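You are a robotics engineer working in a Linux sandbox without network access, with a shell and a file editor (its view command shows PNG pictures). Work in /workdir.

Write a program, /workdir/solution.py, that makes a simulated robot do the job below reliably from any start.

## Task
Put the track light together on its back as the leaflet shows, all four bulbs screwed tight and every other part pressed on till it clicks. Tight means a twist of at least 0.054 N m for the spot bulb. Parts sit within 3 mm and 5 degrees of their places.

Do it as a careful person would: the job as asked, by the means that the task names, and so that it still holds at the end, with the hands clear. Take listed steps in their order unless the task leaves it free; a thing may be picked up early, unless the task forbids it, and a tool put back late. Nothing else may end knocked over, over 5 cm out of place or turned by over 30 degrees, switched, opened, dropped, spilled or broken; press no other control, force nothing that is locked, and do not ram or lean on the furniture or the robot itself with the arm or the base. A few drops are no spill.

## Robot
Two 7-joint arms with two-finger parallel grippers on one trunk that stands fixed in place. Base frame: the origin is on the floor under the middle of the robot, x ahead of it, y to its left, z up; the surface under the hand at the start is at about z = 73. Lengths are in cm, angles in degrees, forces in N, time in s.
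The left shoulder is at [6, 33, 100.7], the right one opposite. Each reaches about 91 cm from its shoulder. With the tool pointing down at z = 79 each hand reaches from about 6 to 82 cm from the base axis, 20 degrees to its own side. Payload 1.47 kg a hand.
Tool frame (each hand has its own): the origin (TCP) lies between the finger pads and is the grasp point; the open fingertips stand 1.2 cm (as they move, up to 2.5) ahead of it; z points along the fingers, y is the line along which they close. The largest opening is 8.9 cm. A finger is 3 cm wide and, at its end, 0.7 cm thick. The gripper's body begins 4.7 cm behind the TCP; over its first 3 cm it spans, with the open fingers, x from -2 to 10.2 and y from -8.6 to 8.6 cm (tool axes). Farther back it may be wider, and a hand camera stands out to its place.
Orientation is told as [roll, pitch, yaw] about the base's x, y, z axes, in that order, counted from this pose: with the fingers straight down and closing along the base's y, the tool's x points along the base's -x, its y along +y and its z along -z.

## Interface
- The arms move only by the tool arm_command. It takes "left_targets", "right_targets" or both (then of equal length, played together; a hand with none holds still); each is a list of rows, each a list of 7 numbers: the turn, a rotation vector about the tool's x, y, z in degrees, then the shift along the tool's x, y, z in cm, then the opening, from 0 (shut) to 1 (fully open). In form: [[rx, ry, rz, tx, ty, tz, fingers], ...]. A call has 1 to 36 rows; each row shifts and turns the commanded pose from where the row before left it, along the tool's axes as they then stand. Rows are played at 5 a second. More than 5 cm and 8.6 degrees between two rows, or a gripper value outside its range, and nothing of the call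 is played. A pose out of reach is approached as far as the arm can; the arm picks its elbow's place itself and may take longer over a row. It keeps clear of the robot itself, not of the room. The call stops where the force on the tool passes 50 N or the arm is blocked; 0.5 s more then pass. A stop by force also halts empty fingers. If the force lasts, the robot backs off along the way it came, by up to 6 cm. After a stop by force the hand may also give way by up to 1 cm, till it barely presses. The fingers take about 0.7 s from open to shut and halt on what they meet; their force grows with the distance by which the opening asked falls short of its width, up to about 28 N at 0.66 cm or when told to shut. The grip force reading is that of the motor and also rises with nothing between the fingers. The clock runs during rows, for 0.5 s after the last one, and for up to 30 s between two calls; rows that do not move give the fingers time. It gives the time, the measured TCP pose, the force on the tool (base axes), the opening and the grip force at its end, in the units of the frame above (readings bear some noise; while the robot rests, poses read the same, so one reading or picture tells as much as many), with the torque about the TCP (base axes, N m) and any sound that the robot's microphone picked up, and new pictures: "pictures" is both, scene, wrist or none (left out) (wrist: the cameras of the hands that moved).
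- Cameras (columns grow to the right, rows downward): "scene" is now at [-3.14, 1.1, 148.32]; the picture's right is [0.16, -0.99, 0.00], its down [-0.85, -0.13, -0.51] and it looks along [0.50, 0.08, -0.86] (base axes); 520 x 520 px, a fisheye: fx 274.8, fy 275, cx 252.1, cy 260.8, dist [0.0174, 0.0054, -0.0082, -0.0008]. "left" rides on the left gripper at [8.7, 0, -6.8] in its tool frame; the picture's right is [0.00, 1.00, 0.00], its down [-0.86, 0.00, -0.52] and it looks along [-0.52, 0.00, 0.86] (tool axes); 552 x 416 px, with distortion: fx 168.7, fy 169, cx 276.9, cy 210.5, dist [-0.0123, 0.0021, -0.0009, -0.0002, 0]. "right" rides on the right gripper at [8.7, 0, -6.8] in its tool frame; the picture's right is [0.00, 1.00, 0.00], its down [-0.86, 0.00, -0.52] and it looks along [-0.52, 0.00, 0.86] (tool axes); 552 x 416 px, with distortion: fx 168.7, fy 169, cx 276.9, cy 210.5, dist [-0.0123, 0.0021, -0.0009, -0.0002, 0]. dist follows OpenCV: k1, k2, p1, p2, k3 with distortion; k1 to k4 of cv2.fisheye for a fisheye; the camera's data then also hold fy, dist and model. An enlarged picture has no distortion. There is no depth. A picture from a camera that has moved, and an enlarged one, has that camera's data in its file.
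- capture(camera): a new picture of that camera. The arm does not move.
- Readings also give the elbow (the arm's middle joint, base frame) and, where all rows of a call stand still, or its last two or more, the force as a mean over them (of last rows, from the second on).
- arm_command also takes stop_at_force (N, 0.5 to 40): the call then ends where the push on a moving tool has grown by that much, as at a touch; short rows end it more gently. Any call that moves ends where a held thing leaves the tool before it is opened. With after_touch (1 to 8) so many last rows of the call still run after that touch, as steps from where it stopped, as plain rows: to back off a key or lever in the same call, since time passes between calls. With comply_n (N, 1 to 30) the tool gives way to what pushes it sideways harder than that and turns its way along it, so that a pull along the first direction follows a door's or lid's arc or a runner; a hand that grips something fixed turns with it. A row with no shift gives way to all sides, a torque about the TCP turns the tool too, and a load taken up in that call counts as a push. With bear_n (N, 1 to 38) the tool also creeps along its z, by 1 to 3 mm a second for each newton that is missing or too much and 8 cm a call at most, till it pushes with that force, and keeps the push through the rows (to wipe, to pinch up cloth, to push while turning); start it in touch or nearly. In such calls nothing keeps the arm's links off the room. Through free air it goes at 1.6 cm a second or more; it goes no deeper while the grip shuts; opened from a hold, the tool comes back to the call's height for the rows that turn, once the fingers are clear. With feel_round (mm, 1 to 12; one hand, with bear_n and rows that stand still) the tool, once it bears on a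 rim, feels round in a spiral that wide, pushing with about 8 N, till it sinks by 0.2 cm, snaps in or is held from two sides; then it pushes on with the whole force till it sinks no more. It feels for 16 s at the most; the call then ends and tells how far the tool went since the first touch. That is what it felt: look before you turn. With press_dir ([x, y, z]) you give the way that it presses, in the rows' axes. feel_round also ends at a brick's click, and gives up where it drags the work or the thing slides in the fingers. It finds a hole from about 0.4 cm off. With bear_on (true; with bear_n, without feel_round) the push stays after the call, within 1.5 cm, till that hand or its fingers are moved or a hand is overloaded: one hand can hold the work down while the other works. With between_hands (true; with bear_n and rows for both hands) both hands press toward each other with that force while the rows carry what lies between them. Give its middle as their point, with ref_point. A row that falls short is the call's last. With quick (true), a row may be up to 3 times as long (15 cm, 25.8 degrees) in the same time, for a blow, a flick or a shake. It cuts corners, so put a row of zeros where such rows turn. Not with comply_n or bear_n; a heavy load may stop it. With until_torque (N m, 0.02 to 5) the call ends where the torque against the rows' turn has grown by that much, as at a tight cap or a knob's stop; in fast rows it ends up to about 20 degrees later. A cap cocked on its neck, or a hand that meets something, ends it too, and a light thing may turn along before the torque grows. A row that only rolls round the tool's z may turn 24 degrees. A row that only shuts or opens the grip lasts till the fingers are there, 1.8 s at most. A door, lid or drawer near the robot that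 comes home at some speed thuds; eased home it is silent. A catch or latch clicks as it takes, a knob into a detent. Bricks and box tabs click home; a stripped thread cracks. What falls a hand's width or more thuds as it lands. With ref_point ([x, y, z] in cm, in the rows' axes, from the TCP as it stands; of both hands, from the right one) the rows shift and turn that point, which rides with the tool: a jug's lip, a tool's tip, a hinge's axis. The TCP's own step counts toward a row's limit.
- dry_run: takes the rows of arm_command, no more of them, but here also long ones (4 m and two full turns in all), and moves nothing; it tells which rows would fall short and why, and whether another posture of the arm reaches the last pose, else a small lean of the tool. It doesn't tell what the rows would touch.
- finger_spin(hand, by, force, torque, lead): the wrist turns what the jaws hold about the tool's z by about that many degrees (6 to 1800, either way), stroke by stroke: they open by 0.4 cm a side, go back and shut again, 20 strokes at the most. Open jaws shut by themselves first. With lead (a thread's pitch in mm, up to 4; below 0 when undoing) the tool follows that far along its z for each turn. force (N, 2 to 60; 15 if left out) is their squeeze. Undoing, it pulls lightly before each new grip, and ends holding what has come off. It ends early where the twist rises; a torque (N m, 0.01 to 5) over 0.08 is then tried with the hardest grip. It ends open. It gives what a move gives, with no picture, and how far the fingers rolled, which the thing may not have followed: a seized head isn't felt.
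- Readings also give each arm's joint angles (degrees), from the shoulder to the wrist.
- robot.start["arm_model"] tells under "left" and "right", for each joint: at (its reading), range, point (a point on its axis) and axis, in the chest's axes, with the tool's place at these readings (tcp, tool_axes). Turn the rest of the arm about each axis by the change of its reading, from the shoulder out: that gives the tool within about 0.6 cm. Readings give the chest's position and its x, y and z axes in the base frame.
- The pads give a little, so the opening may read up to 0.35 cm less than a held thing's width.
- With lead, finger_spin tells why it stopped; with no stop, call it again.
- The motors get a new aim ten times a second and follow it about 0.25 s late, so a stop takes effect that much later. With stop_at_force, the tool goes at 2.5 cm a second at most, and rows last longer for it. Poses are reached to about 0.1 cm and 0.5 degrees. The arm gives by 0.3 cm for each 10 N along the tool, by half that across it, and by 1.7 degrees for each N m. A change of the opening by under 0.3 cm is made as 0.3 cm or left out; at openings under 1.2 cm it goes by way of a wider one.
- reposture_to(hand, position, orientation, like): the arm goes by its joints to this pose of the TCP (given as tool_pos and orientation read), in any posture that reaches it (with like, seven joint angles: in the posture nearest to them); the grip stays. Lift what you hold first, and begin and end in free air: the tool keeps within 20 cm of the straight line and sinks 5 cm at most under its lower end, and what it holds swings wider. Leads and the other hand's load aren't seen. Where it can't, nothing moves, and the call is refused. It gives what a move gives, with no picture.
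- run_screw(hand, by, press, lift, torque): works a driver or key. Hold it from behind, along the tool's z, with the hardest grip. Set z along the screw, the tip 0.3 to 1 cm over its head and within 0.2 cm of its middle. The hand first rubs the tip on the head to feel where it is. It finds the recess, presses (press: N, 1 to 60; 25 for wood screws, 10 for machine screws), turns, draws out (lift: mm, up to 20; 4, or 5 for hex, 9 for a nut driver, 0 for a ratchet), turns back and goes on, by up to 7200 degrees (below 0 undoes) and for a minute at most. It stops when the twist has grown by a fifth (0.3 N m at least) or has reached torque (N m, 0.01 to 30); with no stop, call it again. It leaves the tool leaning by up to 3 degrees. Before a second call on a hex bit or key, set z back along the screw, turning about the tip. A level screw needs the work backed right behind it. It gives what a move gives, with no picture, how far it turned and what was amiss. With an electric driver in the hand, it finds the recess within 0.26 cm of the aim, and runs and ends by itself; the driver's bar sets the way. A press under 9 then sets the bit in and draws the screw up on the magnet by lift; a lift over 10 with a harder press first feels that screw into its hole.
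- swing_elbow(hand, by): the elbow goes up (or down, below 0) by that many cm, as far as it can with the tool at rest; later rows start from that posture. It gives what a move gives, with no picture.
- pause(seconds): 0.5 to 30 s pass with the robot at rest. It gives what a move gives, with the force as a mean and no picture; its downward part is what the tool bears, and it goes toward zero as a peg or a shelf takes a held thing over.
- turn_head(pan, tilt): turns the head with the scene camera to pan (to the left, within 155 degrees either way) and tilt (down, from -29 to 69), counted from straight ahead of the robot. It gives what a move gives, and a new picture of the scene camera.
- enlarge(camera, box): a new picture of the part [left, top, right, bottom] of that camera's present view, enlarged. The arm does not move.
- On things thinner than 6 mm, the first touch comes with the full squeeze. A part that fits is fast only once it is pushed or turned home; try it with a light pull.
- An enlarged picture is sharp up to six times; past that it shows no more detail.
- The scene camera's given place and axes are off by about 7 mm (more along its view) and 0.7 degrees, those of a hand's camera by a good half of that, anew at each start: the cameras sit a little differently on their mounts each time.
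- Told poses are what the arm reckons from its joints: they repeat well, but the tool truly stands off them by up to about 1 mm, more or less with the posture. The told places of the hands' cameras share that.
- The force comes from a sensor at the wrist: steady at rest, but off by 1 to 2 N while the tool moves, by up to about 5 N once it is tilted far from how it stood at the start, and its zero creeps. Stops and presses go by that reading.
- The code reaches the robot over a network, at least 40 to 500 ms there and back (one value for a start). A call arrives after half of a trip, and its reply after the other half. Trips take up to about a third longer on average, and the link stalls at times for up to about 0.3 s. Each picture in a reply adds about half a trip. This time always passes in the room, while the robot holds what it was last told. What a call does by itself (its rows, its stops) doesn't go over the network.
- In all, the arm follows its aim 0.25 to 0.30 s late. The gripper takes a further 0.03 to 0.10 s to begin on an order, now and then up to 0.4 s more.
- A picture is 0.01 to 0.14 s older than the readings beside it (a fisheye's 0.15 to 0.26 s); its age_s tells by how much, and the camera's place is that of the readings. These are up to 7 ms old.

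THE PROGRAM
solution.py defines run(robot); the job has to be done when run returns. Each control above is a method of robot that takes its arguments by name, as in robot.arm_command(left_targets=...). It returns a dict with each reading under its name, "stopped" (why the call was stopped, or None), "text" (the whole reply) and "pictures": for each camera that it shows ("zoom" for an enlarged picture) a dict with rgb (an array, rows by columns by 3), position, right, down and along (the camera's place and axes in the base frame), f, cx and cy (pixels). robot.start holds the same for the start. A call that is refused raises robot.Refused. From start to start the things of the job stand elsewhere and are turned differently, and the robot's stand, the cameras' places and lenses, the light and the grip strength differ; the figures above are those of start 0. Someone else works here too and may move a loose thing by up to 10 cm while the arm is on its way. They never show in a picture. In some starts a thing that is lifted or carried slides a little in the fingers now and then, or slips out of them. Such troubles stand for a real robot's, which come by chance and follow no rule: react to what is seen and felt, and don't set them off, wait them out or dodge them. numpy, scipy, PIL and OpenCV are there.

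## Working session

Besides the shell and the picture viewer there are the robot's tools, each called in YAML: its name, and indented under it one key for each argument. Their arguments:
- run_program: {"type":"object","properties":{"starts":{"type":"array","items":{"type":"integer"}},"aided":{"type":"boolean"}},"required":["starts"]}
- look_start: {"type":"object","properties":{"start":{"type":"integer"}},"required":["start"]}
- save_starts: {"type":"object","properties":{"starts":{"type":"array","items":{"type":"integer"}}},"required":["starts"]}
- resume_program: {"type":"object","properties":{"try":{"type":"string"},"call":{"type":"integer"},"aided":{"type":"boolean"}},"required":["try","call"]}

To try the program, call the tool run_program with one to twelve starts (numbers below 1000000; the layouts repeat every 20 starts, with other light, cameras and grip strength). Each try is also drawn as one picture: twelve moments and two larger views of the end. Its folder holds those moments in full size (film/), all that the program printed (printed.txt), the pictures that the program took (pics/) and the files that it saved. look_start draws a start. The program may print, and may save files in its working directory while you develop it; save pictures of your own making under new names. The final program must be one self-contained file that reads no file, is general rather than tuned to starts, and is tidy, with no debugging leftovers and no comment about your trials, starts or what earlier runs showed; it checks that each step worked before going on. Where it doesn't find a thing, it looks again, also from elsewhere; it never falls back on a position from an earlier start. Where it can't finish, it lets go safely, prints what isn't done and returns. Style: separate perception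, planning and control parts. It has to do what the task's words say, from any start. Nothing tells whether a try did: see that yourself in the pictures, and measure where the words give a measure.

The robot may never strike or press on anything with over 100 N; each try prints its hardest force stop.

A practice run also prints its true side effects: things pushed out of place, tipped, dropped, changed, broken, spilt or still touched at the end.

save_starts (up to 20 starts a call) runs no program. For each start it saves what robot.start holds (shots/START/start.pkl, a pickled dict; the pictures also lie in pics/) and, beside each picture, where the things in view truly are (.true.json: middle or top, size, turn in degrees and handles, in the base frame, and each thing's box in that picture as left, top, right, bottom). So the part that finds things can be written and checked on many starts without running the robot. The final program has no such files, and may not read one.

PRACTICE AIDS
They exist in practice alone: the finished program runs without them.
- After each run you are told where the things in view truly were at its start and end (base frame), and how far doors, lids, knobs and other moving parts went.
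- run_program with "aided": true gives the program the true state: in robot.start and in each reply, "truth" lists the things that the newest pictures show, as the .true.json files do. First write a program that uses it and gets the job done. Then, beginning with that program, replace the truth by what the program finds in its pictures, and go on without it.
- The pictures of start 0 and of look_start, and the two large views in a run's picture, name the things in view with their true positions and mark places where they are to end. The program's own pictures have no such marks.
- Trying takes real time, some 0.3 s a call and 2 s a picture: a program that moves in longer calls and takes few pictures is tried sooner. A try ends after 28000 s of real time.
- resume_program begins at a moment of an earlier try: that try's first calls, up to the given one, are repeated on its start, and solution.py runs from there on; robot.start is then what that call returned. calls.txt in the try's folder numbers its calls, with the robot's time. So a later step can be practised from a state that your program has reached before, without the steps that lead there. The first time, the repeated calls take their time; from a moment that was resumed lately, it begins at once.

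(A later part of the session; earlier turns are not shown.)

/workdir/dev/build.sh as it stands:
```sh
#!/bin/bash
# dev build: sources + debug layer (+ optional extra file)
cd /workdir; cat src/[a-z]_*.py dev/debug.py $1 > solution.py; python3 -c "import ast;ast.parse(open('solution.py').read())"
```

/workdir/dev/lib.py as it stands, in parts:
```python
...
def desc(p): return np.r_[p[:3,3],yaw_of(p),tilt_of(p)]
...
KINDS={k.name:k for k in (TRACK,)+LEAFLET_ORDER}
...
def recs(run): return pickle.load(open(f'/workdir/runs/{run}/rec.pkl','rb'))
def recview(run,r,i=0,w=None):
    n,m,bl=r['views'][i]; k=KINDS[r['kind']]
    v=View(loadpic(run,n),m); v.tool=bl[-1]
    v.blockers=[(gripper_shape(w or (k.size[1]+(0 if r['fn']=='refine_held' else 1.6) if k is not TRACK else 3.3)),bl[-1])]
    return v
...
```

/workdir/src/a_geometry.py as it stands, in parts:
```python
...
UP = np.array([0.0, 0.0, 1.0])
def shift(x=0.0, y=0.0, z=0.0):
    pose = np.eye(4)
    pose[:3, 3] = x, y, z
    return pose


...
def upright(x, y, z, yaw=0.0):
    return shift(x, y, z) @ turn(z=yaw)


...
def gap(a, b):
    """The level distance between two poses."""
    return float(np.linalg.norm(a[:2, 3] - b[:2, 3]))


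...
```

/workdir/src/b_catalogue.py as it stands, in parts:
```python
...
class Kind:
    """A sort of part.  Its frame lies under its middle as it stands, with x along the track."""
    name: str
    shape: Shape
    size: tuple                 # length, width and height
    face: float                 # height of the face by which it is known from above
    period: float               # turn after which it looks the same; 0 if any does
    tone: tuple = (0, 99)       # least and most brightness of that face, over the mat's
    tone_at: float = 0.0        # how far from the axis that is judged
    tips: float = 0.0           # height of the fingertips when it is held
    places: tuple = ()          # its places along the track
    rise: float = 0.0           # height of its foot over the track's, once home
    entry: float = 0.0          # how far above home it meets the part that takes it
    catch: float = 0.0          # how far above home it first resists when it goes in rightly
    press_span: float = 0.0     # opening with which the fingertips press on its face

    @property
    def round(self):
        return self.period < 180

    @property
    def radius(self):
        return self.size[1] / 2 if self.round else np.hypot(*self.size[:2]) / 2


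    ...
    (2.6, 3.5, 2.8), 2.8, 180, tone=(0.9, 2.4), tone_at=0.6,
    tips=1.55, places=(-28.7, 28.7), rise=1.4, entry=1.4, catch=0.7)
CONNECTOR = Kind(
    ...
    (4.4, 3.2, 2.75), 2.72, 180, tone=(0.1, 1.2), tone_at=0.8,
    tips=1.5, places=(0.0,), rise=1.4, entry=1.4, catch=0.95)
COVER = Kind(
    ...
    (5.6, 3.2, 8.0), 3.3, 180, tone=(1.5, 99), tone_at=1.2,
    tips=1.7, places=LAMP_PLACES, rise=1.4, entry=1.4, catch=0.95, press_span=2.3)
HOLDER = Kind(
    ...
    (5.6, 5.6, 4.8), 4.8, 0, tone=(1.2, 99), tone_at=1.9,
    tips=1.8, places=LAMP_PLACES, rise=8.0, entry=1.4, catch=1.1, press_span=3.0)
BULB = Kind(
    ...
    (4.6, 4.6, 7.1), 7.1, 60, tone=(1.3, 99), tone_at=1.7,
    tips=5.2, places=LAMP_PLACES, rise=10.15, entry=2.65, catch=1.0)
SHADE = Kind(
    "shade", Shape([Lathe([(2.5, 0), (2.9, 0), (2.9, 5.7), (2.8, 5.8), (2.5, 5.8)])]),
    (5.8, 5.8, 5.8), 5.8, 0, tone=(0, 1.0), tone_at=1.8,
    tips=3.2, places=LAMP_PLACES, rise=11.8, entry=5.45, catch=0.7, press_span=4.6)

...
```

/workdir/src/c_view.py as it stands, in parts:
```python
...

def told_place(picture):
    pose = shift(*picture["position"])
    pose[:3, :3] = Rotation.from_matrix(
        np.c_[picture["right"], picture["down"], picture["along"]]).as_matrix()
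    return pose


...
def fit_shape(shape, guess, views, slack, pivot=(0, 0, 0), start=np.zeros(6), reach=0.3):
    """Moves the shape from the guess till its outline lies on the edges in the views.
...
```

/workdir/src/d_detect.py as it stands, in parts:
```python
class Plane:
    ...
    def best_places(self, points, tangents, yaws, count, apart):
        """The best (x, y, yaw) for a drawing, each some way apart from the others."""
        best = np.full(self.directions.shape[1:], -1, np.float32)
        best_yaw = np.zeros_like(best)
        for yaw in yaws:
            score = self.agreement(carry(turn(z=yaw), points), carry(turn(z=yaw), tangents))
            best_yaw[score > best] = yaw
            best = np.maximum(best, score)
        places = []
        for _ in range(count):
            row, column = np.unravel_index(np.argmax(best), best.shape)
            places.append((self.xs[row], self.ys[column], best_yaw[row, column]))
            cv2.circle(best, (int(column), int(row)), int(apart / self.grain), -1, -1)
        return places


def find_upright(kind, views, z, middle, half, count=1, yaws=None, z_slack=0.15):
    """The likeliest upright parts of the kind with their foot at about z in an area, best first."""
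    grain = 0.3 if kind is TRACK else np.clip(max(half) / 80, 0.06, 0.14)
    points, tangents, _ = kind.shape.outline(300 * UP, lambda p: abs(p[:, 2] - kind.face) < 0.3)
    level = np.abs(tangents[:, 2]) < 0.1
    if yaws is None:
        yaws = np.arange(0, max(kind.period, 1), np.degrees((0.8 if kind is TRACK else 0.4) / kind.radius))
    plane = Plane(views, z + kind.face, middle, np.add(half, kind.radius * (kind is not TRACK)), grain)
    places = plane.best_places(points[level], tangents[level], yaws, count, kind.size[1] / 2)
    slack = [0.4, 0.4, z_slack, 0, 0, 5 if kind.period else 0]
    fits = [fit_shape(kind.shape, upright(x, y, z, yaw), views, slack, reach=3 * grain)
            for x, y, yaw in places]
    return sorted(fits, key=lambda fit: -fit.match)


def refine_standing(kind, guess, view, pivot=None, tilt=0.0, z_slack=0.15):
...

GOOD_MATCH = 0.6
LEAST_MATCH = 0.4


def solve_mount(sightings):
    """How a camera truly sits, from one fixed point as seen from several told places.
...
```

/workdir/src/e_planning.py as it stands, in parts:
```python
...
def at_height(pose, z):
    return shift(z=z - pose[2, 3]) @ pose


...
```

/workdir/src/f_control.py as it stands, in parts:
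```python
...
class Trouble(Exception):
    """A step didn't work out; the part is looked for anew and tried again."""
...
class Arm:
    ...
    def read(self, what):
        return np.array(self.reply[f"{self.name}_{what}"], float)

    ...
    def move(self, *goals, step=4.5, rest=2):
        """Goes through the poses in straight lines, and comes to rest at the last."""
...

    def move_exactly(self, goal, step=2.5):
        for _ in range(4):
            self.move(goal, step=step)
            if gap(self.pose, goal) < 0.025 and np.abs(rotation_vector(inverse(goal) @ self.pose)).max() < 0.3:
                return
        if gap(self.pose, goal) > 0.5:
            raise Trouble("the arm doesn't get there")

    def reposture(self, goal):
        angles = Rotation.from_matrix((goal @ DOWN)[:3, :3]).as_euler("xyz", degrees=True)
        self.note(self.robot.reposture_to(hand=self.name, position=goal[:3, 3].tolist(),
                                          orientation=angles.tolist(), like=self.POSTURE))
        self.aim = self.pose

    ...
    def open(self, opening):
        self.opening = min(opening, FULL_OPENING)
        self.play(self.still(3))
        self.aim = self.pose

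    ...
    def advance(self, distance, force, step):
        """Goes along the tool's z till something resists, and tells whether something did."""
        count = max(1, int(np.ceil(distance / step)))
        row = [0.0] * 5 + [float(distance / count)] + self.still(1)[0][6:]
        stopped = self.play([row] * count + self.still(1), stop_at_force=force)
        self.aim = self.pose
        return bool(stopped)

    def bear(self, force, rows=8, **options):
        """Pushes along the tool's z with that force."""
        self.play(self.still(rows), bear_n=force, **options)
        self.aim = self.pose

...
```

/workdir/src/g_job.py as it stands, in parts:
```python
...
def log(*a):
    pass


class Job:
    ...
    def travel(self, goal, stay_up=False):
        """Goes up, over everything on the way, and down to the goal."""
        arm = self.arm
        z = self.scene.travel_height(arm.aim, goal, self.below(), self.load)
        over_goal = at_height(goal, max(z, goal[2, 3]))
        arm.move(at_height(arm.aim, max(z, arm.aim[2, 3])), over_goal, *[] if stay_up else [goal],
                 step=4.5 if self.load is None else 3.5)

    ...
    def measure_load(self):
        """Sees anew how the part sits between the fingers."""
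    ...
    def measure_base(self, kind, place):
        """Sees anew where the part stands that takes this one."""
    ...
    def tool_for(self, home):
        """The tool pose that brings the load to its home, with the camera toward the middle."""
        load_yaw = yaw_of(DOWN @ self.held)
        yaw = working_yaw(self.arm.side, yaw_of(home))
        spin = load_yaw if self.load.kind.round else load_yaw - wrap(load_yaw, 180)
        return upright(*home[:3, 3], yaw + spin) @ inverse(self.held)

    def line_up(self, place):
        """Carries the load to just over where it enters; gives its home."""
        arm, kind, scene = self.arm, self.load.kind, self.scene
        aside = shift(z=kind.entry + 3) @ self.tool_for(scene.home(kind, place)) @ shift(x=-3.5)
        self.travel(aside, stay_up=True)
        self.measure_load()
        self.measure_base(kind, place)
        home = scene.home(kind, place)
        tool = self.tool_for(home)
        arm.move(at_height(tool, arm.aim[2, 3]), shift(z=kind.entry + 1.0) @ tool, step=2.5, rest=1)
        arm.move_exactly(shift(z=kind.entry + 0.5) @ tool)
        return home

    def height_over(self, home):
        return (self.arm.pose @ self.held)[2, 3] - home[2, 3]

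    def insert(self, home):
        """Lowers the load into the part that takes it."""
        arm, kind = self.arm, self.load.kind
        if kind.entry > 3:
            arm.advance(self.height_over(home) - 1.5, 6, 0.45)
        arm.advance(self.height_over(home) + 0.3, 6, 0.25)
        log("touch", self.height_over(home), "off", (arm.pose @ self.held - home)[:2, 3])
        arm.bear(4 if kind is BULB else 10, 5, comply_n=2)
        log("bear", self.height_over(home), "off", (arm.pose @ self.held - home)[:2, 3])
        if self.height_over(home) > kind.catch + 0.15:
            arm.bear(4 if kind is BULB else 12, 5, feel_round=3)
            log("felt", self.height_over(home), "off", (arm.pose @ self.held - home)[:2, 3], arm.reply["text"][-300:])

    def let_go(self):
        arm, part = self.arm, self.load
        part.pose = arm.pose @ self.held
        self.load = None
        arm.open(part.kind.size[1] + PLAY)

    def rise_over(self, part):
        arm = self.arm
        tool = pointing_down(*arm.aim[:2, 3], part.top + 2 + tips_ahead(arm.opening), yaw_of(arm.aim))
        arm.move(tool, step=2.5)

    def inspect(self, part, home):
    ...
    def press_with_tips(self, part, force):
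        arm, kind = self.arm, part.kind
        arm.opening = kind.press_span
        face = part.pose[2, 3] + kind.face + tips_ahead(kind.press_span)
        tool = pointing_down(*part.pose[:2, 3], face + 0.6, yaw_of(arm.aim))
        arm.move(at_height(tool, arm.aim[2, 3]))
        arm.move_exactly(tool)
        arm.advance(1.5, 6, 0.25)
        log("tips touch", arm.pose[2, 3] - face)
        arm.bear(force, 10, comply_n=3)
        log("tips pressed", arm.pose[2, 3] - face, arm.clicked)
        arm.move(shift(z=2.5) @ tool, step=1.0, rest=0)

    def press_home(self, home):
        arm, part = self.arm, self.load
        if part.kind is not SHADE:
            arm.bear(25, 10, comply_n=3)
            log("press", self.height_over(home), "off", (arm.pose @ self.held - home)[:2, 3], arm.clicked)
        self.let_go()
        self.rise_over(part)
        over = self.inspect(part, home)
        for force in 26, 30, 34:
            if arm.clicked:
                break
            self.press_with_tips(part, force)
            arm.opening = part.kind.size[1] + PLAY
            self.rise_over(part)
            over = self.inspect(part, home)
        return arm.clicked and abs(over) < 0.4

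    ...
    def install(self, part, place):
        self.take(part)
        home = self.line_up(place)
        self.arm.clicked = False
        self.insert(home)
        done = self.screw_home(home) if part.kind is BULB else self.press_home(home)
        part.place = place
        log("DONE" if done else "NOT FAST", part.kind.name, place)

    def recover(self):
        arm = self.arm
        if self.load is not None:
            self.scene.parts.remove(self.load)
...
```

```bash
cd /workdir && grep -v '   \. ' runs/016_start5/log.txt | cut -c1-200 | grep -v found | sed -n 22,80p
```

```text
  74.8 #46 ===== end stop <70.82 39.26 74.56 y89.9 t-0.0,0.0> 28.70 1
  91.8 #48 above <70.74 39.25 74.76 y90.2 t0.0,0.0> m=0.90
  95.0 #51 between <70.72 39.28 74.70 y90.3 t0.0,-0.0> m=0.81 tool <70.76 39.21 78.80 y90.4 t-0.3,-0.0>
  98.1 #52 shut 3.47
 101.1 #54 held <65.88 34.00 84.08 y90.0 t0.3,-0.3> m=0.89 change <0.02 0.08 -0.04 y0.1 t-0.3,-0.0>
 101.1 #55 base track <65.96 1.71 74.77 y90.1 t0.0,0.0> m=0.76 change [0.00 -0.02 0.06]
 109.4 #59 touch 0.92 off [0.00 0.02]
 111.2 #60 bear 0.28 off [-0.21 0.07]
 113.8 #61 press -0.14 off [-0.16 0.10] True
 117.7 #64 inspect <65.77 30.49 76.14 y90.2 t0.0,-0.0> m=0.78 off [-0.17 0.09 -0.04]
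 117.7 #64 DONE end stop 28.70
 117.7 #64 ===== end stop <70.83 -35.66 74.83 y90.6 t-0.0,-0.0> -28.70 -1
 125.7 #67 above <70.88 -34.59 74.82 y84.9 t-0.0,-0.0> m=0.22
 125.7 #67 PRINT end stop: it isn't where it was
 129.5 #69 ===== end stop <70.62 -35.77 74.77 y89.8 t-0.0,0.0> -28.70 -1
 133.0 #71 above <70.80 -35.84 74.77 y90.1 t-0.0,0.0> m=0.91
 136.3 #74 between <70.82 -35.87 74.75 y89.9 t-0.0,0.0> m=0.84 tool <70.78 -35.88 78.72 y-89.8 t0.1,-0.1>
 139.7 #75 shut 3.47
 142.6 #77 held <65.85 -30.49 84.28 y90.2 t-0.3,0.5> m=0.87 change <0.03 0.06 -0.04 y-0.0 t0.4,0.0>
 142.6 #78 base track <65.89 1.72 74.82 y90.2 t0.0,0.0> m=0.77 change [0.01 0.01 0.05]
 154.4 #84 touch 0.01 off [0.04 -0.05]
 156.2 #85 bear 0.00 off [0.05 -0.05]
 158.9 #86 press -0.14 off [0.06 -0.06] True
 162.5 #89 inspect <66.04 -27.03 76.17 y90.0 t0.0,0.0> m=0.78 off [0.04 -0.05 -0.04]
 162.5 #89 DONE end stop -28.70
 162.5 #89 ===== power connector <62.93 39.21 74.68 y90.0 t0.0,0.0> 0.00 1
 171.7 #93 above <62.92 39.27 74.74 y90.2 t0.0,0.0> m=0.72
 175.1 #96 between <62.93 39.28 74.72 y90.1 t0.0,0.0> m=0.78 tool <62.95 39.26 78.71 y90.3 t0.0,0.0>
 178.5 #97 shut 3.20
 182.8 #99 held <65.85 5.24 84.38 y90.4 t0.0,-0.2> m=0.75 change <-0.03 0.06 -0.02 y0.2 t-0.2,-0.0>
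 182.8 #100 base track <65.85 1.69 74.76 y90.2 t0.0,0.0> m=0.80 change [-0.05 -0.03 -0.06]
 194.3 #106 touch 1.04 off [0.05 0.02]
 196.0 #107 bear 1.03 off [0.05 0.01]
 198.7 #108 press -0.06 off [0.02 0.12] True
 202.8 #111 inspect <65.85 1.81 76.14 y90.1 t-0.1,-0.0> m=0.80 off [0.00 0.13 -0.02]
 202.8 #111 DONE power connector 0.00
 202.8 #111 ===== cover <63.53 -36.56 74.76 y90.3 t-0.0,-0.0> 0.00 -1
 211.2 #114 above <63.53 -36.65 74.75 y90.1 t0.0,-0.0> m=0.82
 215.3 #117 between <63.49 -36.67 74.76 y90.1 t-0.0,-0.0> m=0.79 tool <63.54 -36.62 79.16 y-89.8 t0.1,0.1>
 218.6 #118 shut 5.60
 223.1 #120 held <65.72 -1.68 84.41 y90.1 t-0.4,-0.2> m=0.73 change <0.14 0.06 0.01 y-0.1 t-0.2,0.1>
 223.1 #121 base power connector <65.90 1.73 76.16 y90.2 t-0.1,-0.0> m=0.87 change [0.05 -0.09 0.02]
 233.7 #126 touch 0.16 off [0.04 0.03]
 235.4 #127 bear 0.13 off [0.08 0.05]
 238.1 #128 press -0.00 off [0.02 0.09] True
 241.7 #131 inspect <65.92 1.72 75.57 y90.3 t-0.1,-0.1> m=0.75 off [0.02 -0.00 0.01]
 241.7 #131 DONE cover 0.00
 241.7 #131 ===== adapter <54.49 -22.26 74.83 y89.9 t-0.0,-0.0> -22.50 -1
 246.1 #133 above <54.50 -21.42 74.82 y90.2 t0.0,-0.0> m=0.29
 246.1 #133 PRINT adapter: it isn't where it was
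 249.5 #135 ===== adapter <54.49 -22.31 74.75 y90.1 t0.0,0.0> -22.50 -1
 253.0 #137 above <54.53 -21.49 74.82 y90.1 t0.0,-0.0> m=0.29
 253.0 #137 PRINT adapter: it isn't where it was
 256.3 #139 ===== adapter <54.51 -22.32 74.70 y90.1 t-0.0,0.0> -22.50 -1
 259.8 #141 above <54.54 -21.51 74.82 y90.1 t0.0,0.0> m=0.30
 259.8 #141 PRINT adapter: it isn't where it was
 263.2 #143 ===== adapter <54.48 -22.29 74.74 y90.0 t-0.0,0.0> -22.50 -1
 266.5 #145 above <54.51 -21.43 74.83 y90.2 t0.0,0.0> m=0.30
 266.5 #145 PRINT adapter: it isn't where it was
```

```bash
cd /workdir && python3 - <<'E'
import re
p='src/d_detect.py'; s=open(p).read()
s=s.replace('''        """The best (x, y, yaw) for a drawing, each some way apart from the others."""''','''        """The best (x, y, yaw) for a drawing: a few rivals in each of `count` regions."""''')
s=s.replace('''        places = []
        for _ in range(count):
            row, column = np.unravel_index(np.argmax(best), best.shape)
            places.append((self.xs[row], self.ys[column], best_yaw[row, column]))
            cv2.circle(best, (int(column), int(row)), int(apart / self.grain), -1, -1)
        return places
''','''        x, y = np.meshgrid(self.xs, self.ys, indexing="ij")
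        regions = []
        for _ in range(count):
            cell = np.unravel_index(np.argmax(best), best.shape)
            distance = np.hypot(x - x[cell], y - y[cell])
            near, rivals = np.where(distance < apart, best, -1), []
            for _ in range(4):
                cell = np.unravel_index(np.argmax(near), near.shape)
                rivals.append((x[cell], y[cell], best_yaw[cell]))
                near[np.hypot(x - x[cell], y - y[cell]) < max(0.55, 2 * self.grain)] = -1
            regions.append(rivals)
            best[distance < apart] = -1
        return regions
''')
s=s.replace('''    places = plane.best_places(points[level], tangents[level], yaws, count, kind.size[1] / 2)
    slack = [0.4, 0.4, z_slack, 0, 0, 5 if kind.period else 0]
    fits = [fit_shape(kind.shape, upright(x, y, z, yaw), views, slack, reach=3 * grain)
            for x, y, yaw in places]
''','''    slack = [0.4, 0.4, z_slack, 0, 0, 5 if kind.period else 0]
    fits = [first_good(fit_shape(kind.shape, upright(x, y, z, yaw), views, slack, reach=3 * grain)
                       for x, y, yaw in rivals)
            for rivals in plane.best_places(points[level], tangents[level], yaws, count,
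                                            max(kind.size[1] / 2, 2))]
''')
s=s.replace('''

GOOD_MATCH = 0.6
LEAST_MATCH = 0.4
''','')
open(p,'w').write(s)
p='src/c_view.py'; s=open(p).read()
s=s.replace('''def told_place(picture):''','''GOOD_MATCH = 0.6        # share of an outline that leaves no doubt
LEAST_MATCH = 0.4       # share below which a fit is rejected


def told_place(picture):''')
s=s.rstrip('\n')+'''


def first_good(fits):
    """The first fit that leaves no doubt, or else the best."""
    best = None
    for fit in fits:
        if best is None or fit.match > best.match:
            best = fit
        if best.match > GOOD_MATCH:
            break
    return best
'''
open(p,'w').write(s)
E
cat > /tmp/t1.py <<'E'
exec(open('/workdir/dev/lib.py').read())
for run in '016_start0','016_start5':
    for r in recs(run):
        if r['fn']=='find_upright' and r['args'][-1]==(2,2) and r['kind']!='bulb':
            v=recview(run,r); t=time.time()
            f=find_upright(KINDS[r['kind']],[v],*r['args'])[0]
            print(run,r['views'][0][0],r['kind'],desc(f.pose),'%.2f was %.2f  %.2fs'%(f.match,r['out'][0][1],time.time()-t))
E
python3 /tmp/t1.py
```

```text
016_start0 48 end stop [70.773 39.262 74.696 90.338  0.   ] 0.89 was 0.89  0.24s
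016_start0 70 end stop [ 70.881 -35.819  74.746  90.084   0.   ] 0.88 was 0.20  0.29s
016_start0 74 end stop [ 70.856 -35.825  74.737  90.056   0.   ] 0.87 was 0.87  0.24s
016_start0 97 power connector [62.98  39.274 74.696 90.252  0.   ] 0.80 was 0.80  0.15s
016_start0 118 cover [ 63.571 -36.631  74.739  89.932   0.   ] 0.80 was 0.80  0.56s
016_start0 138 adapter [ 54.566 -22.267  74.769  90.      0.   ] 0.87 was 0.29  0.24s
016_start0 142 adapter [ 54.555 -22.283  74.761  89.991   0.   ] 0.87 was 0.29  0.27s
016_start0 146 adapter [ 54.579 -22.244  74.764  90.02    0.   ] 0.86 was 0.30  0.28s
016_start0 150 adapter [ 54.579 -22.255  74.761  89.998   0.   ] 0.87 was 0.29  0.27s
016_start5 48 end stop [70.739 39.248 74.758 90.161  0.   ] 0.90 was 0.90  0.24s
016_start5 67 end stop [ 70.827 -35.838  74.781  90.168   0.   ] 0.89 was 0.22  0.27s
016_start5 71 end stop [ 70.8   -35.838  74.774  90.127   0.   ] 0.91 was 0.91  0.13s
016_start5 93 power connector [62.916 39.27  74.742 90.219  0.   ] 0.72 was 0.72  0.19s
016_start5 114 cover [ 63.534 -36.654  74.755  90.081   0.   ] 0.82 was 0.82  0.79s
016_start5 133 adapter [ 54.502 -22.173  74.809  90.123   0.   ] 0.59 was 0.29  0.46s
016_start5 137 adapter [ 54.524 -22.299  74.786  90.142   0.   ] 0.86 was 0.29  0.34s
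016_start5 141 adapter [ 54.538 -22.308  74.8    90.144   0.   ] 0.85 was 0.30  0.35s
016_start5 145 adapter [ 54.515 -22.312  74.796  90.133   0.   ] 0.86 was 0.30  0.35s
```

```bash
cd /workdir && python3 - <<'E'
p='src/f_control.py'; s=open(p).read()
old=s[s.index('    def move_exactly'):s.index('    def reposture')]
new='''    def settle_onto(self, goal, step=0.45):
        """Comes down onto the goal in three short moves that each take out the level error."""
        for left in 2, 1, 0:
            self.move(shift(*goal[:3, 3] + left * step * UP - self.aim[:3, 3]) @ self.aim)
        if gap(self.pose, goal) > 0.5:
            raise Trouble("the arm doesn't get there")

'''
s=s.replace(old,new)
open(p,'w').write(s)

p='src/g_job.py'; s=open(p).read()
old=s[s.index('    def line_up'):s.index('    def let_go')]
new='''    def line_up(self, place):
        """Carries the load to just over where it enters; gives its home."""
        arm, kind, scene = self.arm, self.load.kind, self.scene
        aside = shift(z=kind.entry + 3) @ self.tool_for(scene.home(kind, place)) @ shift(x=-3.5)
        self.travel(aside, stay_up=True)
        self.measure_load()
        self.measure_base(kind, place)
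        home = scene.home(kind, place)
        tool = self.tool_for(home)
        arm.move(at_height(tool, arm.aim[2, 3]), shift(z=kind.entry + 1.7) @ tool, step=2.5)
        arm.settle_onto(shift(*home[:3, 3] + (kind.entry + 0.35) * UP - self.load_pose()[:3, 3]) @ arm.pose)
        log("lined up", self.load_pose() - home)
        return home

    def load_pose(self):
        return self.arm.pose @ self.held

    def height_over(self, home):
        return self.load_pose()[2, 3] - home[2, 3]

    def insert(self, home, feel):
        """Lowers the load into the part that takes it, and tells whether it went in."""
        arm, kind = self.arm, self.load.kind
        off = lambda: (self.height_over(home), "off", (arm.pose @ self.held - home)[:2, 3], arm.clicked)
        if kind.entry < 3 or not arm.advance(self.height_over(home) - 1.5, 6, 0.45):
            arm.advance(self.height_over(home) + 0.3, 6, 0.25)
        log("touch", *off())
        if self.height_over(home) > kind.entry - 0.12:
            arm.bear(5, 4)
            log("bear", *off())
        if self.height_over(home) > kind.entry - 0.12:
            if not feel:
                return False
            arm.bear(8, 5, feel_round=4)
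            log("felt", *off(), arm.reply["text"][-200:])
        arm.bear(kind.push, 10 if kind.push > 10 else 5, comply_n=3)
        log("press", *off())
        return arm.clicked or self.height_over(home) < kind.catch

'''
s=s.replace(old,new)
s=s.replace('''        arm.move(at_height(tool, arm.aim[2, 3]))
        arm.move_exactly(tool)
''','''        arm.move(at_height(tool, max(arm.aim[2, 3], tool[2, 3] + 1.3)))
        arm.settle_onto(tool)
''')
s=s.replace('''        if part.kind is not SHADE:
            arm.bear(25, 10, comply_n=3)
            log("press", self.height_over(home), "off", (arm.pose @ self.held - home)[:2, 3], arm.clicked)
''','')
s=s.replace('''        home = self.line_up(place)
        self.arm.clicked = False
        self.insert(home)
''','''        self.arm.clicked = False
        for attempt in range(4):
            home = self.line_up(place)
            if self.insert(home, feel=attempt > 0):
                break
            print(part.kind.name, "didn't go in")
        else:
            raise Trouble("it doesn't go in")
''')
open(p,'w').write(s)

p='src/b_catalogue.py'; s=open(p).read()
import re
s=s.replace('''    tone: tuple = (0, 99)       # least and most brightness of that face, over the mat's
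    tone_at: float = 0.0        # how far from the axis that is judged
''','')
s=re.sub(r' tone=\([^)]*\), tone_at=[\d.]+,','',s)
s=s.replace('''    catch: float = 0.0          # how far above home it first resists when it goes in rightly
''','''    catch: float = 0.5          # it is in once it is less than this above home
    push: float = 25.0          # force with which it is put on while held
''')
s=s.replace(', catch=0.7)',')').replace(', catch=0.95)',')').replace('catch=0.95, ','').replace('catch=1.1, ','').replace('catch=1.0)','catch=1.0, push=4)').replace('catch=0.7, press_span=4.6','push=8, press_span=4.6')
open(p,'w').write(s)
E
sed -n 52,85p src/b_catalogue.py; sed -i 's/log("lined up", self.load_pose() - home)/log("lined up", (self.load_pose() - home)[:3, 3])/' src/g_job.py; dev/build.sh
```

```text
    (4.4, 3.2, 2.75), 2.72, 180,
    tips=1.5, places=(0.0,), rise=1.4, entry=1.4)
COVER = Kind(
    "cover", Shape([Block(8.5, 5.6, 3.8, 4.2, 0.3)]
                   + [Block(8.5, 1.0, 0, 3.85, y=y) for y in (-2.3, 2.3)]),
    (8.5, 5.6, 4.2), 4.0, 180,
    tips=2.2, places=(0.0,), rise=0.8, entry=3.3)
ADAPTER = Kind(
    "adapter", Shape([Block(5.6, 3.2, 1.4, 3.4, 0.2), Block(3.8, 1.5, 0, 1.5),
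                      Lathe([(0, 3.3), (0.6, 3.3), (0.6, 6), (1, 6), (1, 6.6), (0.5, 6.6),
                             (0.5, 7.8), (0.34, 8), (0, 8)], spacing=0.12)]),
    (5.6, 3.2, 8.0), 3.3, 180,
    tips=1.7, places=LAMP_PLACES, rise=1.4, entry=1.4, press_span=2.3)
HOLDER = Kind(
    "holder", Shape([Lathe([(0, 0), (2, 0), (2.8, 1.17), (2.8, 3.8), (2.3, 3.8), (2.3, 4.8),
                            (1.54, 4.8), (1.34, 4.6), (1.34, 2.4), (0, 2.4)])]),
    (5.6, 5.6, 4.8), 4.8, 0,
    tips=1.8, places=LAMP_PLACES, rise=8.0, entry=1.4, press_span=3.0)
BULB = Kind(
    "bulb", Shape([Lathe([(0, 0), (1.3, 0), (1.3, 2.6), (1.9, 4.18), (2.3, 5.35), (2.3, 6.97),
                          (2.05, 7.1), (0, 7.1)])],
                  [(0, 0, 7.1, 0.41)] + [(1.06 * np.cos(a), 1.06 * np.sin(a), 7.1, 0.41)
                                         for a in np.radians(range(0, 360, 60))]),
    (4.6, 4.6, 7.1), 7.1, 60,
    tips=5.2, places=LAMP_PLACES, rise=10.15, entry=2.65, catch=1.0, push=4)
SHADE = Kind(
    "shade", Shape([Lathe([(2.5, 0), (2.9, 0), (2.9, 5.7), (2.8, 5.8), (2.5, 5.8)])]),
    (5.8, 5.8, 5.8), 5.8, 0,
    tips=3.2, places=LAMP_PLACES, rise=11.8, entry=5.45, push=8, press_span=4.6)

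LEAFLET_ORDER = (STOP, CONNECTOR, COVER, ADAPTER, HOLDER, BULB, SHADE)
GOES_ON = {STOP: TRACK, CONNECTOR: TRACK, COVER: CONNECTOR, ADAPTER: TRACK,
           HOLDER: ADAPTER, BULB: HOLDER, SHADE: BULB}
```

run_program:
  starts: [0,5]

```text
start 0: the program ran to its end; ended at 1079 s after 481 calls; force stops 0; side effects: none; picture: runs/017_start0/film.png
truly, at the start (base frame, cm): end stop middle [70.8, 39.2, 76.2], turned -90.0 degrees; track adapter middle [54.5, 25.7, 78.8], turned -90.0 degrees; track adapter middle [54.5, -13.3, 78.8], turned -90.0 degrees; track adapter middle [54.5, -22.3, 78.8], turned -90.0 degrees; end stop middle [70.8, -35.8, 76.2], turned -90.0 degrees; lamp holder middle [45.5, 16.9, 77.2], turned -90.0 degrees; lamp holder middle [45.5, -4.1, 77.2], turned -90.0 degrees; power connector middle [63.0, 39.2, 76.2], turned -90.0 degrees; lamp holder middle [45.5, -13.5, 77.2], turned -90.0 degrees; spot bulb middle [45.5, 35.2, 78.3], turned -90.0 degrees; connector cover middle [63.5, -36.6, 76.9], turned -90.0 degrees; spot bulb middle [45.5, -22.8, 78.3], turned -90.0 degrees; spot bulb middle [45.5, -31.8, 78.3], turned -90.0 degrees; lamp shade middle [54.5, 35.2, 77.7], turned -90.0 degrees; track adapter middle [54.5, 16.7, 78.8], turned -90.0 degrees; lamp shade middle [54.5, -3.8, 77.7], turned -90.0 degrees
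truly, at the end (base frame, cm): end stop middle [66.1, 30.5, 77.6], turned -91.0 degrees; track adapter middle [66.0, 24.3, 80.2], turned -90.0 degrees; track adapter middle [65.9, -10.2, 80.2], turned -90.0 degrees; track adapter middle [65.9, -20.7, 80.2], turned -90.0 degrees; end stop middle [65.9, -26.9, 77.6], turned -90.0 degrees; lamp holder middle [66.0, 24.2, 85.2], turned -93.0 degrees; lamp holder middle [65.9, -10.3, 85.2], turned -138.0 degrees; power connector middle [66.0, 1.7, 77.6], turned -90.0 degrees; lamp holder middle [65.9, -20.7, 85.2], turned -94.0 degrees; spot bulb middle [66.0, 13.8, 88.4], turned -97.0 degrees; connector cover middle [66.0, 1.8, 77.7], turned -90.0 degrees; spot bulb middle [65.9, -20.7, 88.4], turned -86.0 degrees; spot bulb middle [65.9, -10.3, 88.4], turned -95.0 degrees; lamp shade middle [66.0, 24.2, 89.5], turned -88.0 degrees; track adapter middle [66.0, 13.8, 80.2], turned -90.0 degrees; lamp shade middle [54.5, -3.8, 77.7], turned -90.0 degrees
148 end stop didn't go in
876 shade: it slipped out of the fingers
877 shade: it isn't where it was
939 shade: it slipped out of the fingers
984 shade didn't go in
1014 shade didn't go in
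1044 shade didn't go in
1074 shade didn't go in
1074 shade: it doesn't go in
1079 Not done: 4 x shade
cpu 77 ['876:stopped in row 3 (left hand): the held thing left the tool; the comman', '939:stopped in row 3 (right hand): the held thing left the tool; the comma', '1079:heard: thud']

start 5: the program ran to its end; ended at 1107 s after 496 calls; force stops 1, the hardest at 73 N; side effects: none; picture: runs/017_start5/film.png
truly, at the start (base frame, cm): end stop middle [70.8, 39.2, 76.2], turned -90.0 degrees; track adapter middle [54.5, 25.7, 78.8], turned -90.0 degrees; track adapter middle [54.5, -13.3, 78.8], turned -90.0 degrees; track adapter middle [54.5, -22.3, 78.8], turned -90.0 degrees; end stop middle [70.8, -35.8, 76.2], turned -90.0 degrees; lamp holder middle [45.5, 16.9, 77.2], turned -90.0 degrees; lamp holder middle [45.5, -4.1, 77.2], turned -90.0 degrees; power connector middle [63.0, 39.2, 76.2], turned -90.0 degrees; lamp holder middle [45.5, -13.5, 77.2], turned -90.0 degrees; spot bulb middle [45.5, 35.2, 78.3], turned -90.0 degrees; connector cover middle [63.5, -36.6, 76.9], turned -90.0 degrees; spot bulb middle [45.5, -22.8, 78.3], turned -90.0 degrees; spot bulb middle [45.5, -31.8, 78.3], turned -90.0 degrees; lamp shade middle [54.5, 35.2, 77.7], turned -90.0 degrees; track adapter middle [54.5, 16.7, 78.8], turned -90.0 degrees; lamp shade middle [54.5, -3.8, 77.7], turned -90.0 degrees
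truly, at the end (base frame, cm): end stop middle [65.5, 30.5, 77.6], turned -89.0 degrees; track adapter middle [65.6, 24.3, 80.2], turned -88.0 degrees; track adapter middle [70.3, -28.1, 78.8], turned -86.0 degrees; track adapter middle [66.6, -20.5, 80.5], turned -89.0 degrees; end stop middle [71.2, -33.8, 76.2], turned -76.0 degrees; lamp holder middle [65.6, 24.3, 85.2], turned -107.0 degrees; lamp holder middle [45.5, -4.1, 77.2], turned -90.0 degrees; power connector middle [66.0, 1.8, 77.6], turned -89.0 degrees; lamp holder middle [45.5, -13.5, 77.2], turned -90.0 degrees; spot bulb middle [65.8, 13.8, 88.4], turned -93.0 degrees; connector cover middle [66.0, 1.8, 77.7], turned -89.0 degrees; spot bulb middle [45.5, -22.8, 78.3], turned -90.0 degrees; spot bulb middle [45.5, -31.8, 78.3], turned -90.0 degrees; lamp shade middle [65.6, 24.3, 89.5], turned -100.0 degrees; track adapter middle [65.8, 13.8, 80.2], turned -89.0 degrees; lamp shade middle [49.7, 41.7, 77.7], turned -131.0 degrees
122 end stop didn't go in
158 end stop: the track isn't seen where it should be
167 end stop: it isn't where it was
174 end stop: it isn't where it was
182 end stop: it isn't where it was
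303 adapter: it slipped out of the fingers
305 adapter: it isn't where it was
405 adapter: stopped in row 2 (right hand): the force on the tool passed its limit at 73 N (the readings are from after the stop); the commanded pose is now the measured one
516 adapter: it couldn't be gripped
811 shade: it slipped out of the fingers
812 shade: it isn't where it was
864 shade didn't go in
895 shade didn't go in
926 shade didn't go in
957 shade didn't go in
957 shade: it doesn't go in
1009 shade didn't go in
1040 shade didn't go in
1071 shade didn't go in
1102 shade didn't go in
1102 shade: it doesn't go in
1107 Not done: 1 x end stop
1107 Not done: 2 x adapter
1107 Not done: 2 x holder
1107 Not done: 2 x bulb
1107 Not done: 4 x shade
cpu 110 ['303:stopped in row 2 (right hand): the held thing left the tool; the comma', '811:stopped in row 3 (left hand): the held thing left the tool; the comman', '965:heard: thud', '1107:heard: thud']
```

```bash
cd /workdir; grep -v '   \. ' runs/017_start0/log.txt | cut -c1-170 | grep -v -e found -e sighting -e ' above' -e between -e shut -e =====| sed -n 5,200p
```

```text
  70.2 #46 track <66.02 1.76 74.69 y90.0 t-0.0,0.0> m=0.63
 104.3 #54 held <66.07 34.15 84.25 y90.2 t0.1,-0.3> m=0.88 change <0.11 0.06 -0.07 y0.2 t-0.2,0.0>
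 104.3 #55 base track <66.05 1.70 74.76 y90.1 t-0.0,0.0> m=0.77 change [-0.04 -0.06 0.07]
 111.5 #59 lined up [-0.06 0.03 1.71]
 113.4 #60 touch 1.00 off [0.03 0.06] False
 116.0 #61 press -0.24 off [-0.35 0.20] True
 119.9 #64 inspect <65.73 30.48 76.10 y90.1 t0.1,-0.0> m=0.79 off [-0.27 0.08 -0.06]
 119.9 #64 DONE end stop 28.70
 136.5 #73 held <66.10 -30.63 84.06 y90.2 t0.1,0.5> m=0.84 change <-0.22 -0.08 -0.05 y0.0 t0.5,0.0>
 136.5 #74 base track <65.94 1.78 74.76 y90.6 t-0.0,0.0> m=0.77 change [0.12 0.08 -0.01]
 143.6 #78 lined up [0.04 -0.03 1.74]
 145.5 #79 touch 0.99 off [0.17 -0.13] False
 148.2 #80 press 0.96 off [0.18 -0.15] False
 148.2 #80 PRINT end stop didn't go in
 150.2 #82 held <65.69 -30.33 82.05 y90.6 t1.4,0.1> m=0.85 change <-0.02 -0.00 -0.00 y0.0 t0.3,0.0>
 150.2 #83 base track <65.85 1.75 74.74 y90.5 t-0.0,0.0> m=0.76 change [-0.11 -0.03 -0.02]
 157.3 #87 lined up [0.02 0.07 1.71]
 159.2 #88 touch 1.04 off [0.10 -0.06] False
 161.8 #89 press -0.26 off [-0.14 -0.23] True
 165.3 #92 inspect <65.91 -26.99 76.08 y90.5 t-0.0,0.0> m=0.79 off [-0.20 -0.04 -0.05]
 165.3 #92 DONE end stop -28.70
 183.0 #101 held <65.70 5.30 84.19 y90.4 t0.1,-0.1> m=0.80 change <0.06 0.03 -0.04 y0.2 t0.0,-0.0>
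 183.0 #102 base track <65.93 1.70 74.71 y90.0 t-0.0,0.0> m=0.80 change [0.08 -0.04 -0.03]
 190.0 #106 lined up [0.01 -0.04 1.77]
 191.7 #107 touch 1.10 off [0.04 0.04] False
 194.3 #108 press -0.01 off [-0.03 0.14] True
 198.3 #111 inspect <65.95 1.76 76.12 y90.0 t-0.0,0.0> m=0.81 off [0.02 0.06 0.01]
 198.3 #111 DONE power connector 0.00
 217.3 #120 held <66.00 -1.68 83.93 y90.2 t-0.3,-0.3> m=0.71 change <-0.08 -0.08 0.02 y0.1 t-0.3,0.1>
 217.3 #121 base power connector <65.96 1.70 76.08 y90.1 t-0.0,0.0> m=0.86 change [0.01 -0.05 -0.04]
 224.3 #125 lined up [-0.04 -0.02 3.68]
 228.6 #127 touch 0.16 off [0.05 -0.06] False
 231.3 #128 press 0.02 off [0.09 -0.11] True
 235.4 #131 inspect <65.96 1.73 75.49 y89.8 t0.0,-0.2> m=0.73 off [0.00 0.02 0.02]
 235.4 #131 DONE cover 0.00
 250.8 #139 held <65.95 -24.27 84.01 y90.2 t-0.1,-0.1> m=0.76 change <-0.11 -0.07 0.03 y0.1 t-0.2,0.1>
 250.8 #140 base track <65.90 1.78 74.75 y90.2 t-0.0,0.0> m=0.81 change [0.03 0.08 0.04]
 258.4 #144 lined up [-0.06 -0.02 1.73]
 260.4 #145 touch 0.62 off [0.01 -0.12] False
 263.2 #146 press -0.05 off [0.03 -0.12] True
 267.1 #149 inspect <65.94 -20.74 76.11 y90.2 t-0.1,0.2> m=0.83 off [-0.04 -0.02 -0.04]
 267.1 #149 DONE adapter -22.50
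 281.4 #157 held <65.92 -13.71 85.58 y90.5 t-0.3,0.1> m=0.73 change <-0.11 -0.07 0.02 y0.2 t0.0,0.1>
 281.4 #158 base track <65.93 1.82 74.77 y90.2 t-0.0,0.0> m=0.82 change [0.02 0.03 0.01]
 288.7 #162 lined up [0.02 -0.01 1.74]
 290.7 #163 touch 0.79 off [0.05 -0.15] False
 293.3 #164 press -0.09 off [0.09 -0.15] True
 297.4 #167 inspect <65.96 -10.26 76.11 y89.9 t-0.2,0.2> m=0.84 off [0.00 -0.07 -0.06]
 297.4 #167 DONE adapter -12.00
 316.7 #177 held <65.88 27.87 84.20 y90.7 t-0.1,0.3> m=0.82 change <0.03 0.01 -0.01 y0.3 t0.4,0.2>
 316.7 #178 base track <65.98 1.76 74.78 y90.1 t-0.0,0.0> m=0.80 change [0.08 -0.05 0.02]
 324.0 #182 lined up [0.01 0.04 1.72]
 325.7 #183 touch 0.98 off [-0.02 0.05] False
 328.4 #184 press -0.11 off [-0.00 0.08] True
 332.7 #187 inspect <65.98 24.30 76.13 y89.8 t0.1,-0.1> m=0.85 off [0.04 0.04 -0.05]
 332.7 #187 DONE adapter 22.50
 347.2 #195 held <66.01 17.29 85.66 y90.2 t-0.4,-0.0> m=0.79 change <0.06 0.02 -0.03 y0.1 t0.2,0.1>
 347.2 #196 base track <65.95 1.74 74.80 y90.1 t-0.0,0.0> m=0.81 change [-0.02 -0.03 0.02]
 354.7 #200 lined up [-0.02 0.01 1.76]
 356.7 #201 touch 0.75 off [-0.01 0.08] False
 359.4 #202 press -0.10 off [-0.01 0.08] True
 363.7 #205 inspect <65.96 13.78 76.12 y89.9 t0.0,-0.1> m=0.85 off [0.02 0.04 -0.08]
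 363.7 #205 DONE adapter 12.00
 378.1 #213 held <65.90 27.89 87.09 y90.2 t-0.3,0.5> m=0.82 change <0.04 0.03 -0.03 y0.0 t0.1,0.0>
 378.1 #214 base adapter <65.96 24.28 76.13 y89.9 t0.1,-0.1> m=0.80 change [-0.02 -0.02 -0.01]
 384.9 #218 lined up [0.01 0.02 1.77]
 386.8 #219 touch 0.95 off [0.02 0.05] False
 389.4 #220 press -0.17 off [0.12 0.01] True
 393.4 #223 inspect <66.08 24.28 82.74 y90.3 t0.3,-0.4> m=0.83 off [0.11 0.00 0.01]
 393.4 #223 DONE holder 22.50
 408.3 #231 held <65.98 17.36 89.02 y90.2 t-0.1,0.1> m=0.84 change <0.05 0.02 -0.03 y0.0 t0.2,0.0>
 408.3 #232 base adapter <65.96 13.77 76.13 y89.9 t0.0,-0.1> m=0.76 change [0.00 -0.00 0.01]
 415.5 #236 lined up [0.01 0.05 1.72]
 417.7 #237 touch 0.76 off [-0.02 0.06] False
 420.3 #238 press -0.02 off [0.04 0.04] True
 424.4 #241 inspect <66.05 13.77 82.74 y89.9 t0.4,-0.0> m=0.81 off [0.08 -0.00 0.01]
 424.4 #241 DONE holder 12.00
 441.9 #250 held <65.95 -24.31 87.24 y-90.2 t-0.5,0.5> m=0.82 change <0.11 0.08 -0.02 y-0.0 t0.0,-0.1>
 441.9 #251 base adapter <65.97 -20.76 76.08 y90.1 t-0.1,0.2> m=0.81 change [0.02 -0.02 -0.02]
 448.7 #255 lined up [0.04 -0.05 1.74]
 450.7 #256 touch 0.78 off [0.05 -0.06] False
 453.4 #257 press -0.09 off [0.18 -0.05] True
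 457.3 #260 inspect <66.00 -20.73 82.70 y-89.9 t0.1,0.3> m=0.80 off [0.03 0.03 0.01]
 457.3 #260 DONE holder -22.50
 473.0 #268 held <66.02 -13.78 88.97 y-89.9 t-0.2,-0.3> m=0.82 change <0.05 0.07 0.01 y-0.0 t0.2,-0.2>
 473.0 #269 base adapter <65.98 -10.26 76.09 y89.9 t-0.2,0.2> m=0.78 change [0.02 -0.00 -0.02]
 480.2 #273 lined up [0.07 -0.01 1.71]
 482.2 #274 touch 0.78 off [0.05 -0.08] False
 484.9 #275 press -0.16 off [0.16 -0.02] True
 488.9 #278 inspect <66.01 -10.23 82.69 y-89.9 t-0.1,0.5> m=0.79 off [0.03 0.03 0.01]
 488.9 #278 DONE holder -12.00
 503.2 #286 held <65.88 -24.33 90.49 y30.2 t0.4,0.3> m=0.72 change <-0.09 -0.15 0.02 y0.0 t0.7,-0.1>
 503.2 #287 base holder <65.98 -20.76 82.68 y-89.9 t0.1,0.3> m=0.94 change [-0.02 -0.03 -0.01]
 510.2 #291 lined up [0.09 -0.04 2.96]
 513.5 #292 touch 0.72 off [0.07 -0.07] False
 515.1 #293 press 0.72 off [0.07 -0.07] False
 565.4 #294 spun 0.14 True <65.86 -20.76 92.63 y155.0 t-0.8,-0.2>  1.0, 0.0], [0.0, 0.0, 1.0]] | head pan, tilt: [8.9, 59.4] | fingers rolled: 713.0 | strokes: 6 | stoppe
 568.5 #297 inspect <65.89 -20.67 84.86 y34.7 t-0.4,0.2> m=0.76 off [-0.10 0.09 0.03]
 568.5 #297 DONE bulb -22.50
 585.0 #305 held <65.96 -13.67 93.56 y30.2 t-0.1,-0.1> m=0.71 change <-0.02 -0.11 -0.00 y0.0 t0.1,-0.0>
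 585.0 #306 base holder <65.98 -10.24 82.70 y-89.9 t-0.1,0.5> m=0.95 change [-0.03 -0.01 0.01]
 592.5 #310 lined up [-0.07 0.02 3.00]
 595.7 #311 touch 0.64 off [0.02 -0.01] False
 597.4 #312 press 0.64 off [0.02 -0.01] False
 647.8 #313 spun -0.01 True <65.87 -10.26 92.33 y151.6 t0.4,-0.2>  1.0, 0.0], [0.0, 0.0, 1.0]] | head pan, tilt: [8.9, 59.4] | fingers rolled: 703.0 | strokes: 6 | stoppe
 650.9 #316 inspect <65.98 -10.26 84.88 y25.7 t0.1,-0.2> m=0.83 off [-0.00 -0.02 0.03]
 650.9 #316 DONE bulb -12.00
 668.8 #325 held <66.12 27.72 90.49 y30.1 t0.1,-0.2> m=0.71 change <0.00 0.06 -0.06 y0.0 t0.0,-0.0>
 668.8 #326 base holder <66.05 24.27 82.76 y90.3 t0.3,-0.4> m=0.96 change [-0.02 -0.02 0.03]
 675.5 #330 lined up [0.03 0.06 3.01]
 678.4 #331 touch 0.65 off [-0.02 0.05] False
 680.1 #332 press 0.65 off [-0.02 0.05] False
 738.8 #333 spun -0.01 True <66.01 24.28 92.56 y153.2 t0.2,1.0>  1.0, 0.0], [0.0, 0.0, 1.0]] | head pan, tilt: [8.9, 59.4] | fingers rolled: 697.0 | strokes: 6 | stopped:
 741.9 #336 inspect <65.99 24.25 84.87 y33.6 t-0.3,0.1> m=0.81 off [-0.06 -0.02 -0.04]
 741.9 #336 DONE bulb 22.50
 756.9 #344 held <66.02 17.20 93.34 y29.7 t0.3,-0.1> m=0.73 change <-0.02 0.04 -0.05 y0.1 t0.1,-0.1>
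 756.9 #345 base holder <66.02 13.77 82.75 y89.9 t0.4,-0.0> m=0.95 change [-0.02 0.00 0.02]
 764.4 #349 lined up [0.01 0.08 3.02]
 767.3 #350 touch 0.65 off [0.01 0.04] False
 769.0 #351 press 0.65 off [0.01 0.04] False
 828.8 #352 spun 0.03 True <65.95 13.78 92.52 y142.4 t-0.1,-0.9>  1.0, 0.0], [0.0, 0.0, 1.0]] | head pan, tilt: [8.9, 59.4] | fingers rolled: 698.0 | strokes: 7 | stopped
 831.9 #355 inspect <66.00 13.77 84.88 y23.0 t-0.1,0.1> m=0.85 off [-0.02 -0.00 -0.03]
 831.9 #355 DONE bulb 12.00
 846.4 #363 held <66.08 27.72 95.00 y89.9 t-0.0,0.2> m=0.87 change <0.06 0.03 -0.01 y0.0 t0.4,0.1>
 846.4 #364 base bulb <66.03 24.27 84.91 y33.6 t-0.3,0.1> m=0.88 change [0.03 0.02 0.03]
 853.4 #368 lined up [0.01 0.01 5.80]
 858.6 #370 touch 0.08 off [0.05 0.06] False
 860.3 #371 press 0.07 off [0.06 0.05] False
 863.9 #374 inspect <66.12 24.24 86.66 y90.1 t0.4,-0.0> m=0.79 off [0.09 -0.02 0.11]
 871.2 #379 tips touch 0.12
 874.4 #380 tips pressed -0.09 True
 875.8 #381 PRINT shade: it slipped out of the fingers
 877.1 #383 PRINT shade: it isn't where it was
 910.1 #402 held <66.00 -24.17 94.92 y-89.9 t0.1,-0.2> m=0.93 change <0.08 0.07 0.02 y-0.0 t0.2,-0.2>
 910.1 #403 base bulb <65.89 -20.72 84.88 y34.7 t-0.4,0.2> m=0.92 change [0.01 -0.05 0.02]
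 917.0 #407 lined up [-0.03 0.00 5.80]
 922.3 #409 touch 0.10 off [0.08 -0.09] False
 923.9 #410 press 0.09 off [0.10 -0.08] False
 927.6 #413 inspect <65.90 -20.74 86.63 y-89.9 t-0.1,-0.1> m=0.84 off [0.00 -0.02 0.09]
 934.8 #418 tips touch 0.19
 937.5 #419 tips pressed 0.03 True
 939.2 #420 PRINT shade: it slipped out of the fingers
 974.4 #439 held <66.13 27.76 94.99 y89.8 t-0.1,0.2> m=0.89 change <0.00 0.04 -0.02 y0.0 t0.3,0.1>
 974.4 #440 base bulb <66.07 24.26 84.88 y33.6 t-0.3,0.1> m=0.81 change [0.05 -0.01 -0.02]
 981.2 #444 lined up [0.03 -0.02 5.80]
 982.4 #445 touch 5.79 off [0.03 -0.04] False
 983.9 #446 bear 5.78 off [0.04 -0.06] False
 983.9 #446 PRINT shade didn't go in
 985.9 #448 held <66.04 27.77 94.61 y90.3 t0.1,-0.2> m=0.88 change <-0.00 -0.00 0.00 y0.0 t0.0,0.0>
 985.9 #449 base bulb <66.07 24.19 84.86 y33.6 t-0.3,0.1> m=0.80 change [-0.00 -0.07 -0.03]
 992.7 #453 lined up [0.03 0.04 5.79]
 993.9 #454 touch 5.78 off [0.04 0.04] False
 995.4 #455 bear 5.78 off [0.04 0.03] False
1012.2 #456 felt 5.73 off [0.07 0.07] False eft tool went since the first touch: [0.01, 0.05, -0.07] | chest position: [-0.02, -0.01, 100.7] | chest axes: [[1.0, 0.0, 0.0
1013.9 #457 press 5.73 off [0.08 0.04] False
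1013.9 #457 PRINT shade didn't go in
1015.9 #459 held <66.03 27.67 94.54 y90.0 t0.3,-0.6> m=0.90 change <0.02 -0.00 0.07 y-0.0 t-0.3,0.0>
1015.9 #460 base bulb <66.06 24.21 84.87 y32.9 t-0.3,0.1> m=0.81 change [-0.01 0.02 0.01]
1023.1 #464 lined up [0.01 -0.01 5.82]
1024.3 #465 touch 5.79 off [0.06 -0.02] False
1025.7 #466 bear 5.79 off [0.06 -0.01] False
1042.6 #467 felt 5.73 off [0.10 0.04] False eft tool went since the first touch: [0.02, 0.09, -0.08] | chest position: [-0.02, -0.01, 100.7] | chest axes: [[1.0, 0.0, 0.0
1044.2 #468 press 5.73 off [0.13 0.03] False
1044.2 #468 PRINT shade didn't go in
1046.3 #470 held <65.94 27.87 94.41 y90.5 t0.2,-0.2> m=0.89 change <-0.01 -0.00 0.08 y0.0 t0.2,0.0>
1046.3 #471 base bulb <66.08 24.26 84.89 y32.2 t-0.3,0.1> m=0.79 change [0.01 0.05 0.02]
1053.2 #475 lined up [0.04 -0.07 5.78]
1054.4 #476 touch 5.77 off [0.04 -0.11] False
1055.8 #477 bear 5.76 off [0.05 -0.12] False
1072.7 #478 felt 5.71 off [0.13 -0.10] False ] | the left tool went since the first touch: [0.04, -0.01, -0.06] | chest position: [-0.02, -0.0, 100.7] | chest axes: [[1.0
1074.3 #479 press 5.71 off [0.10 -0.11] False
1074.3 #479 PRINT shade didn't go in
1074.3 #479 PRINT shade: it doesn't go in
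1079.1 #481 PRINT Not done: 4 x shade
```

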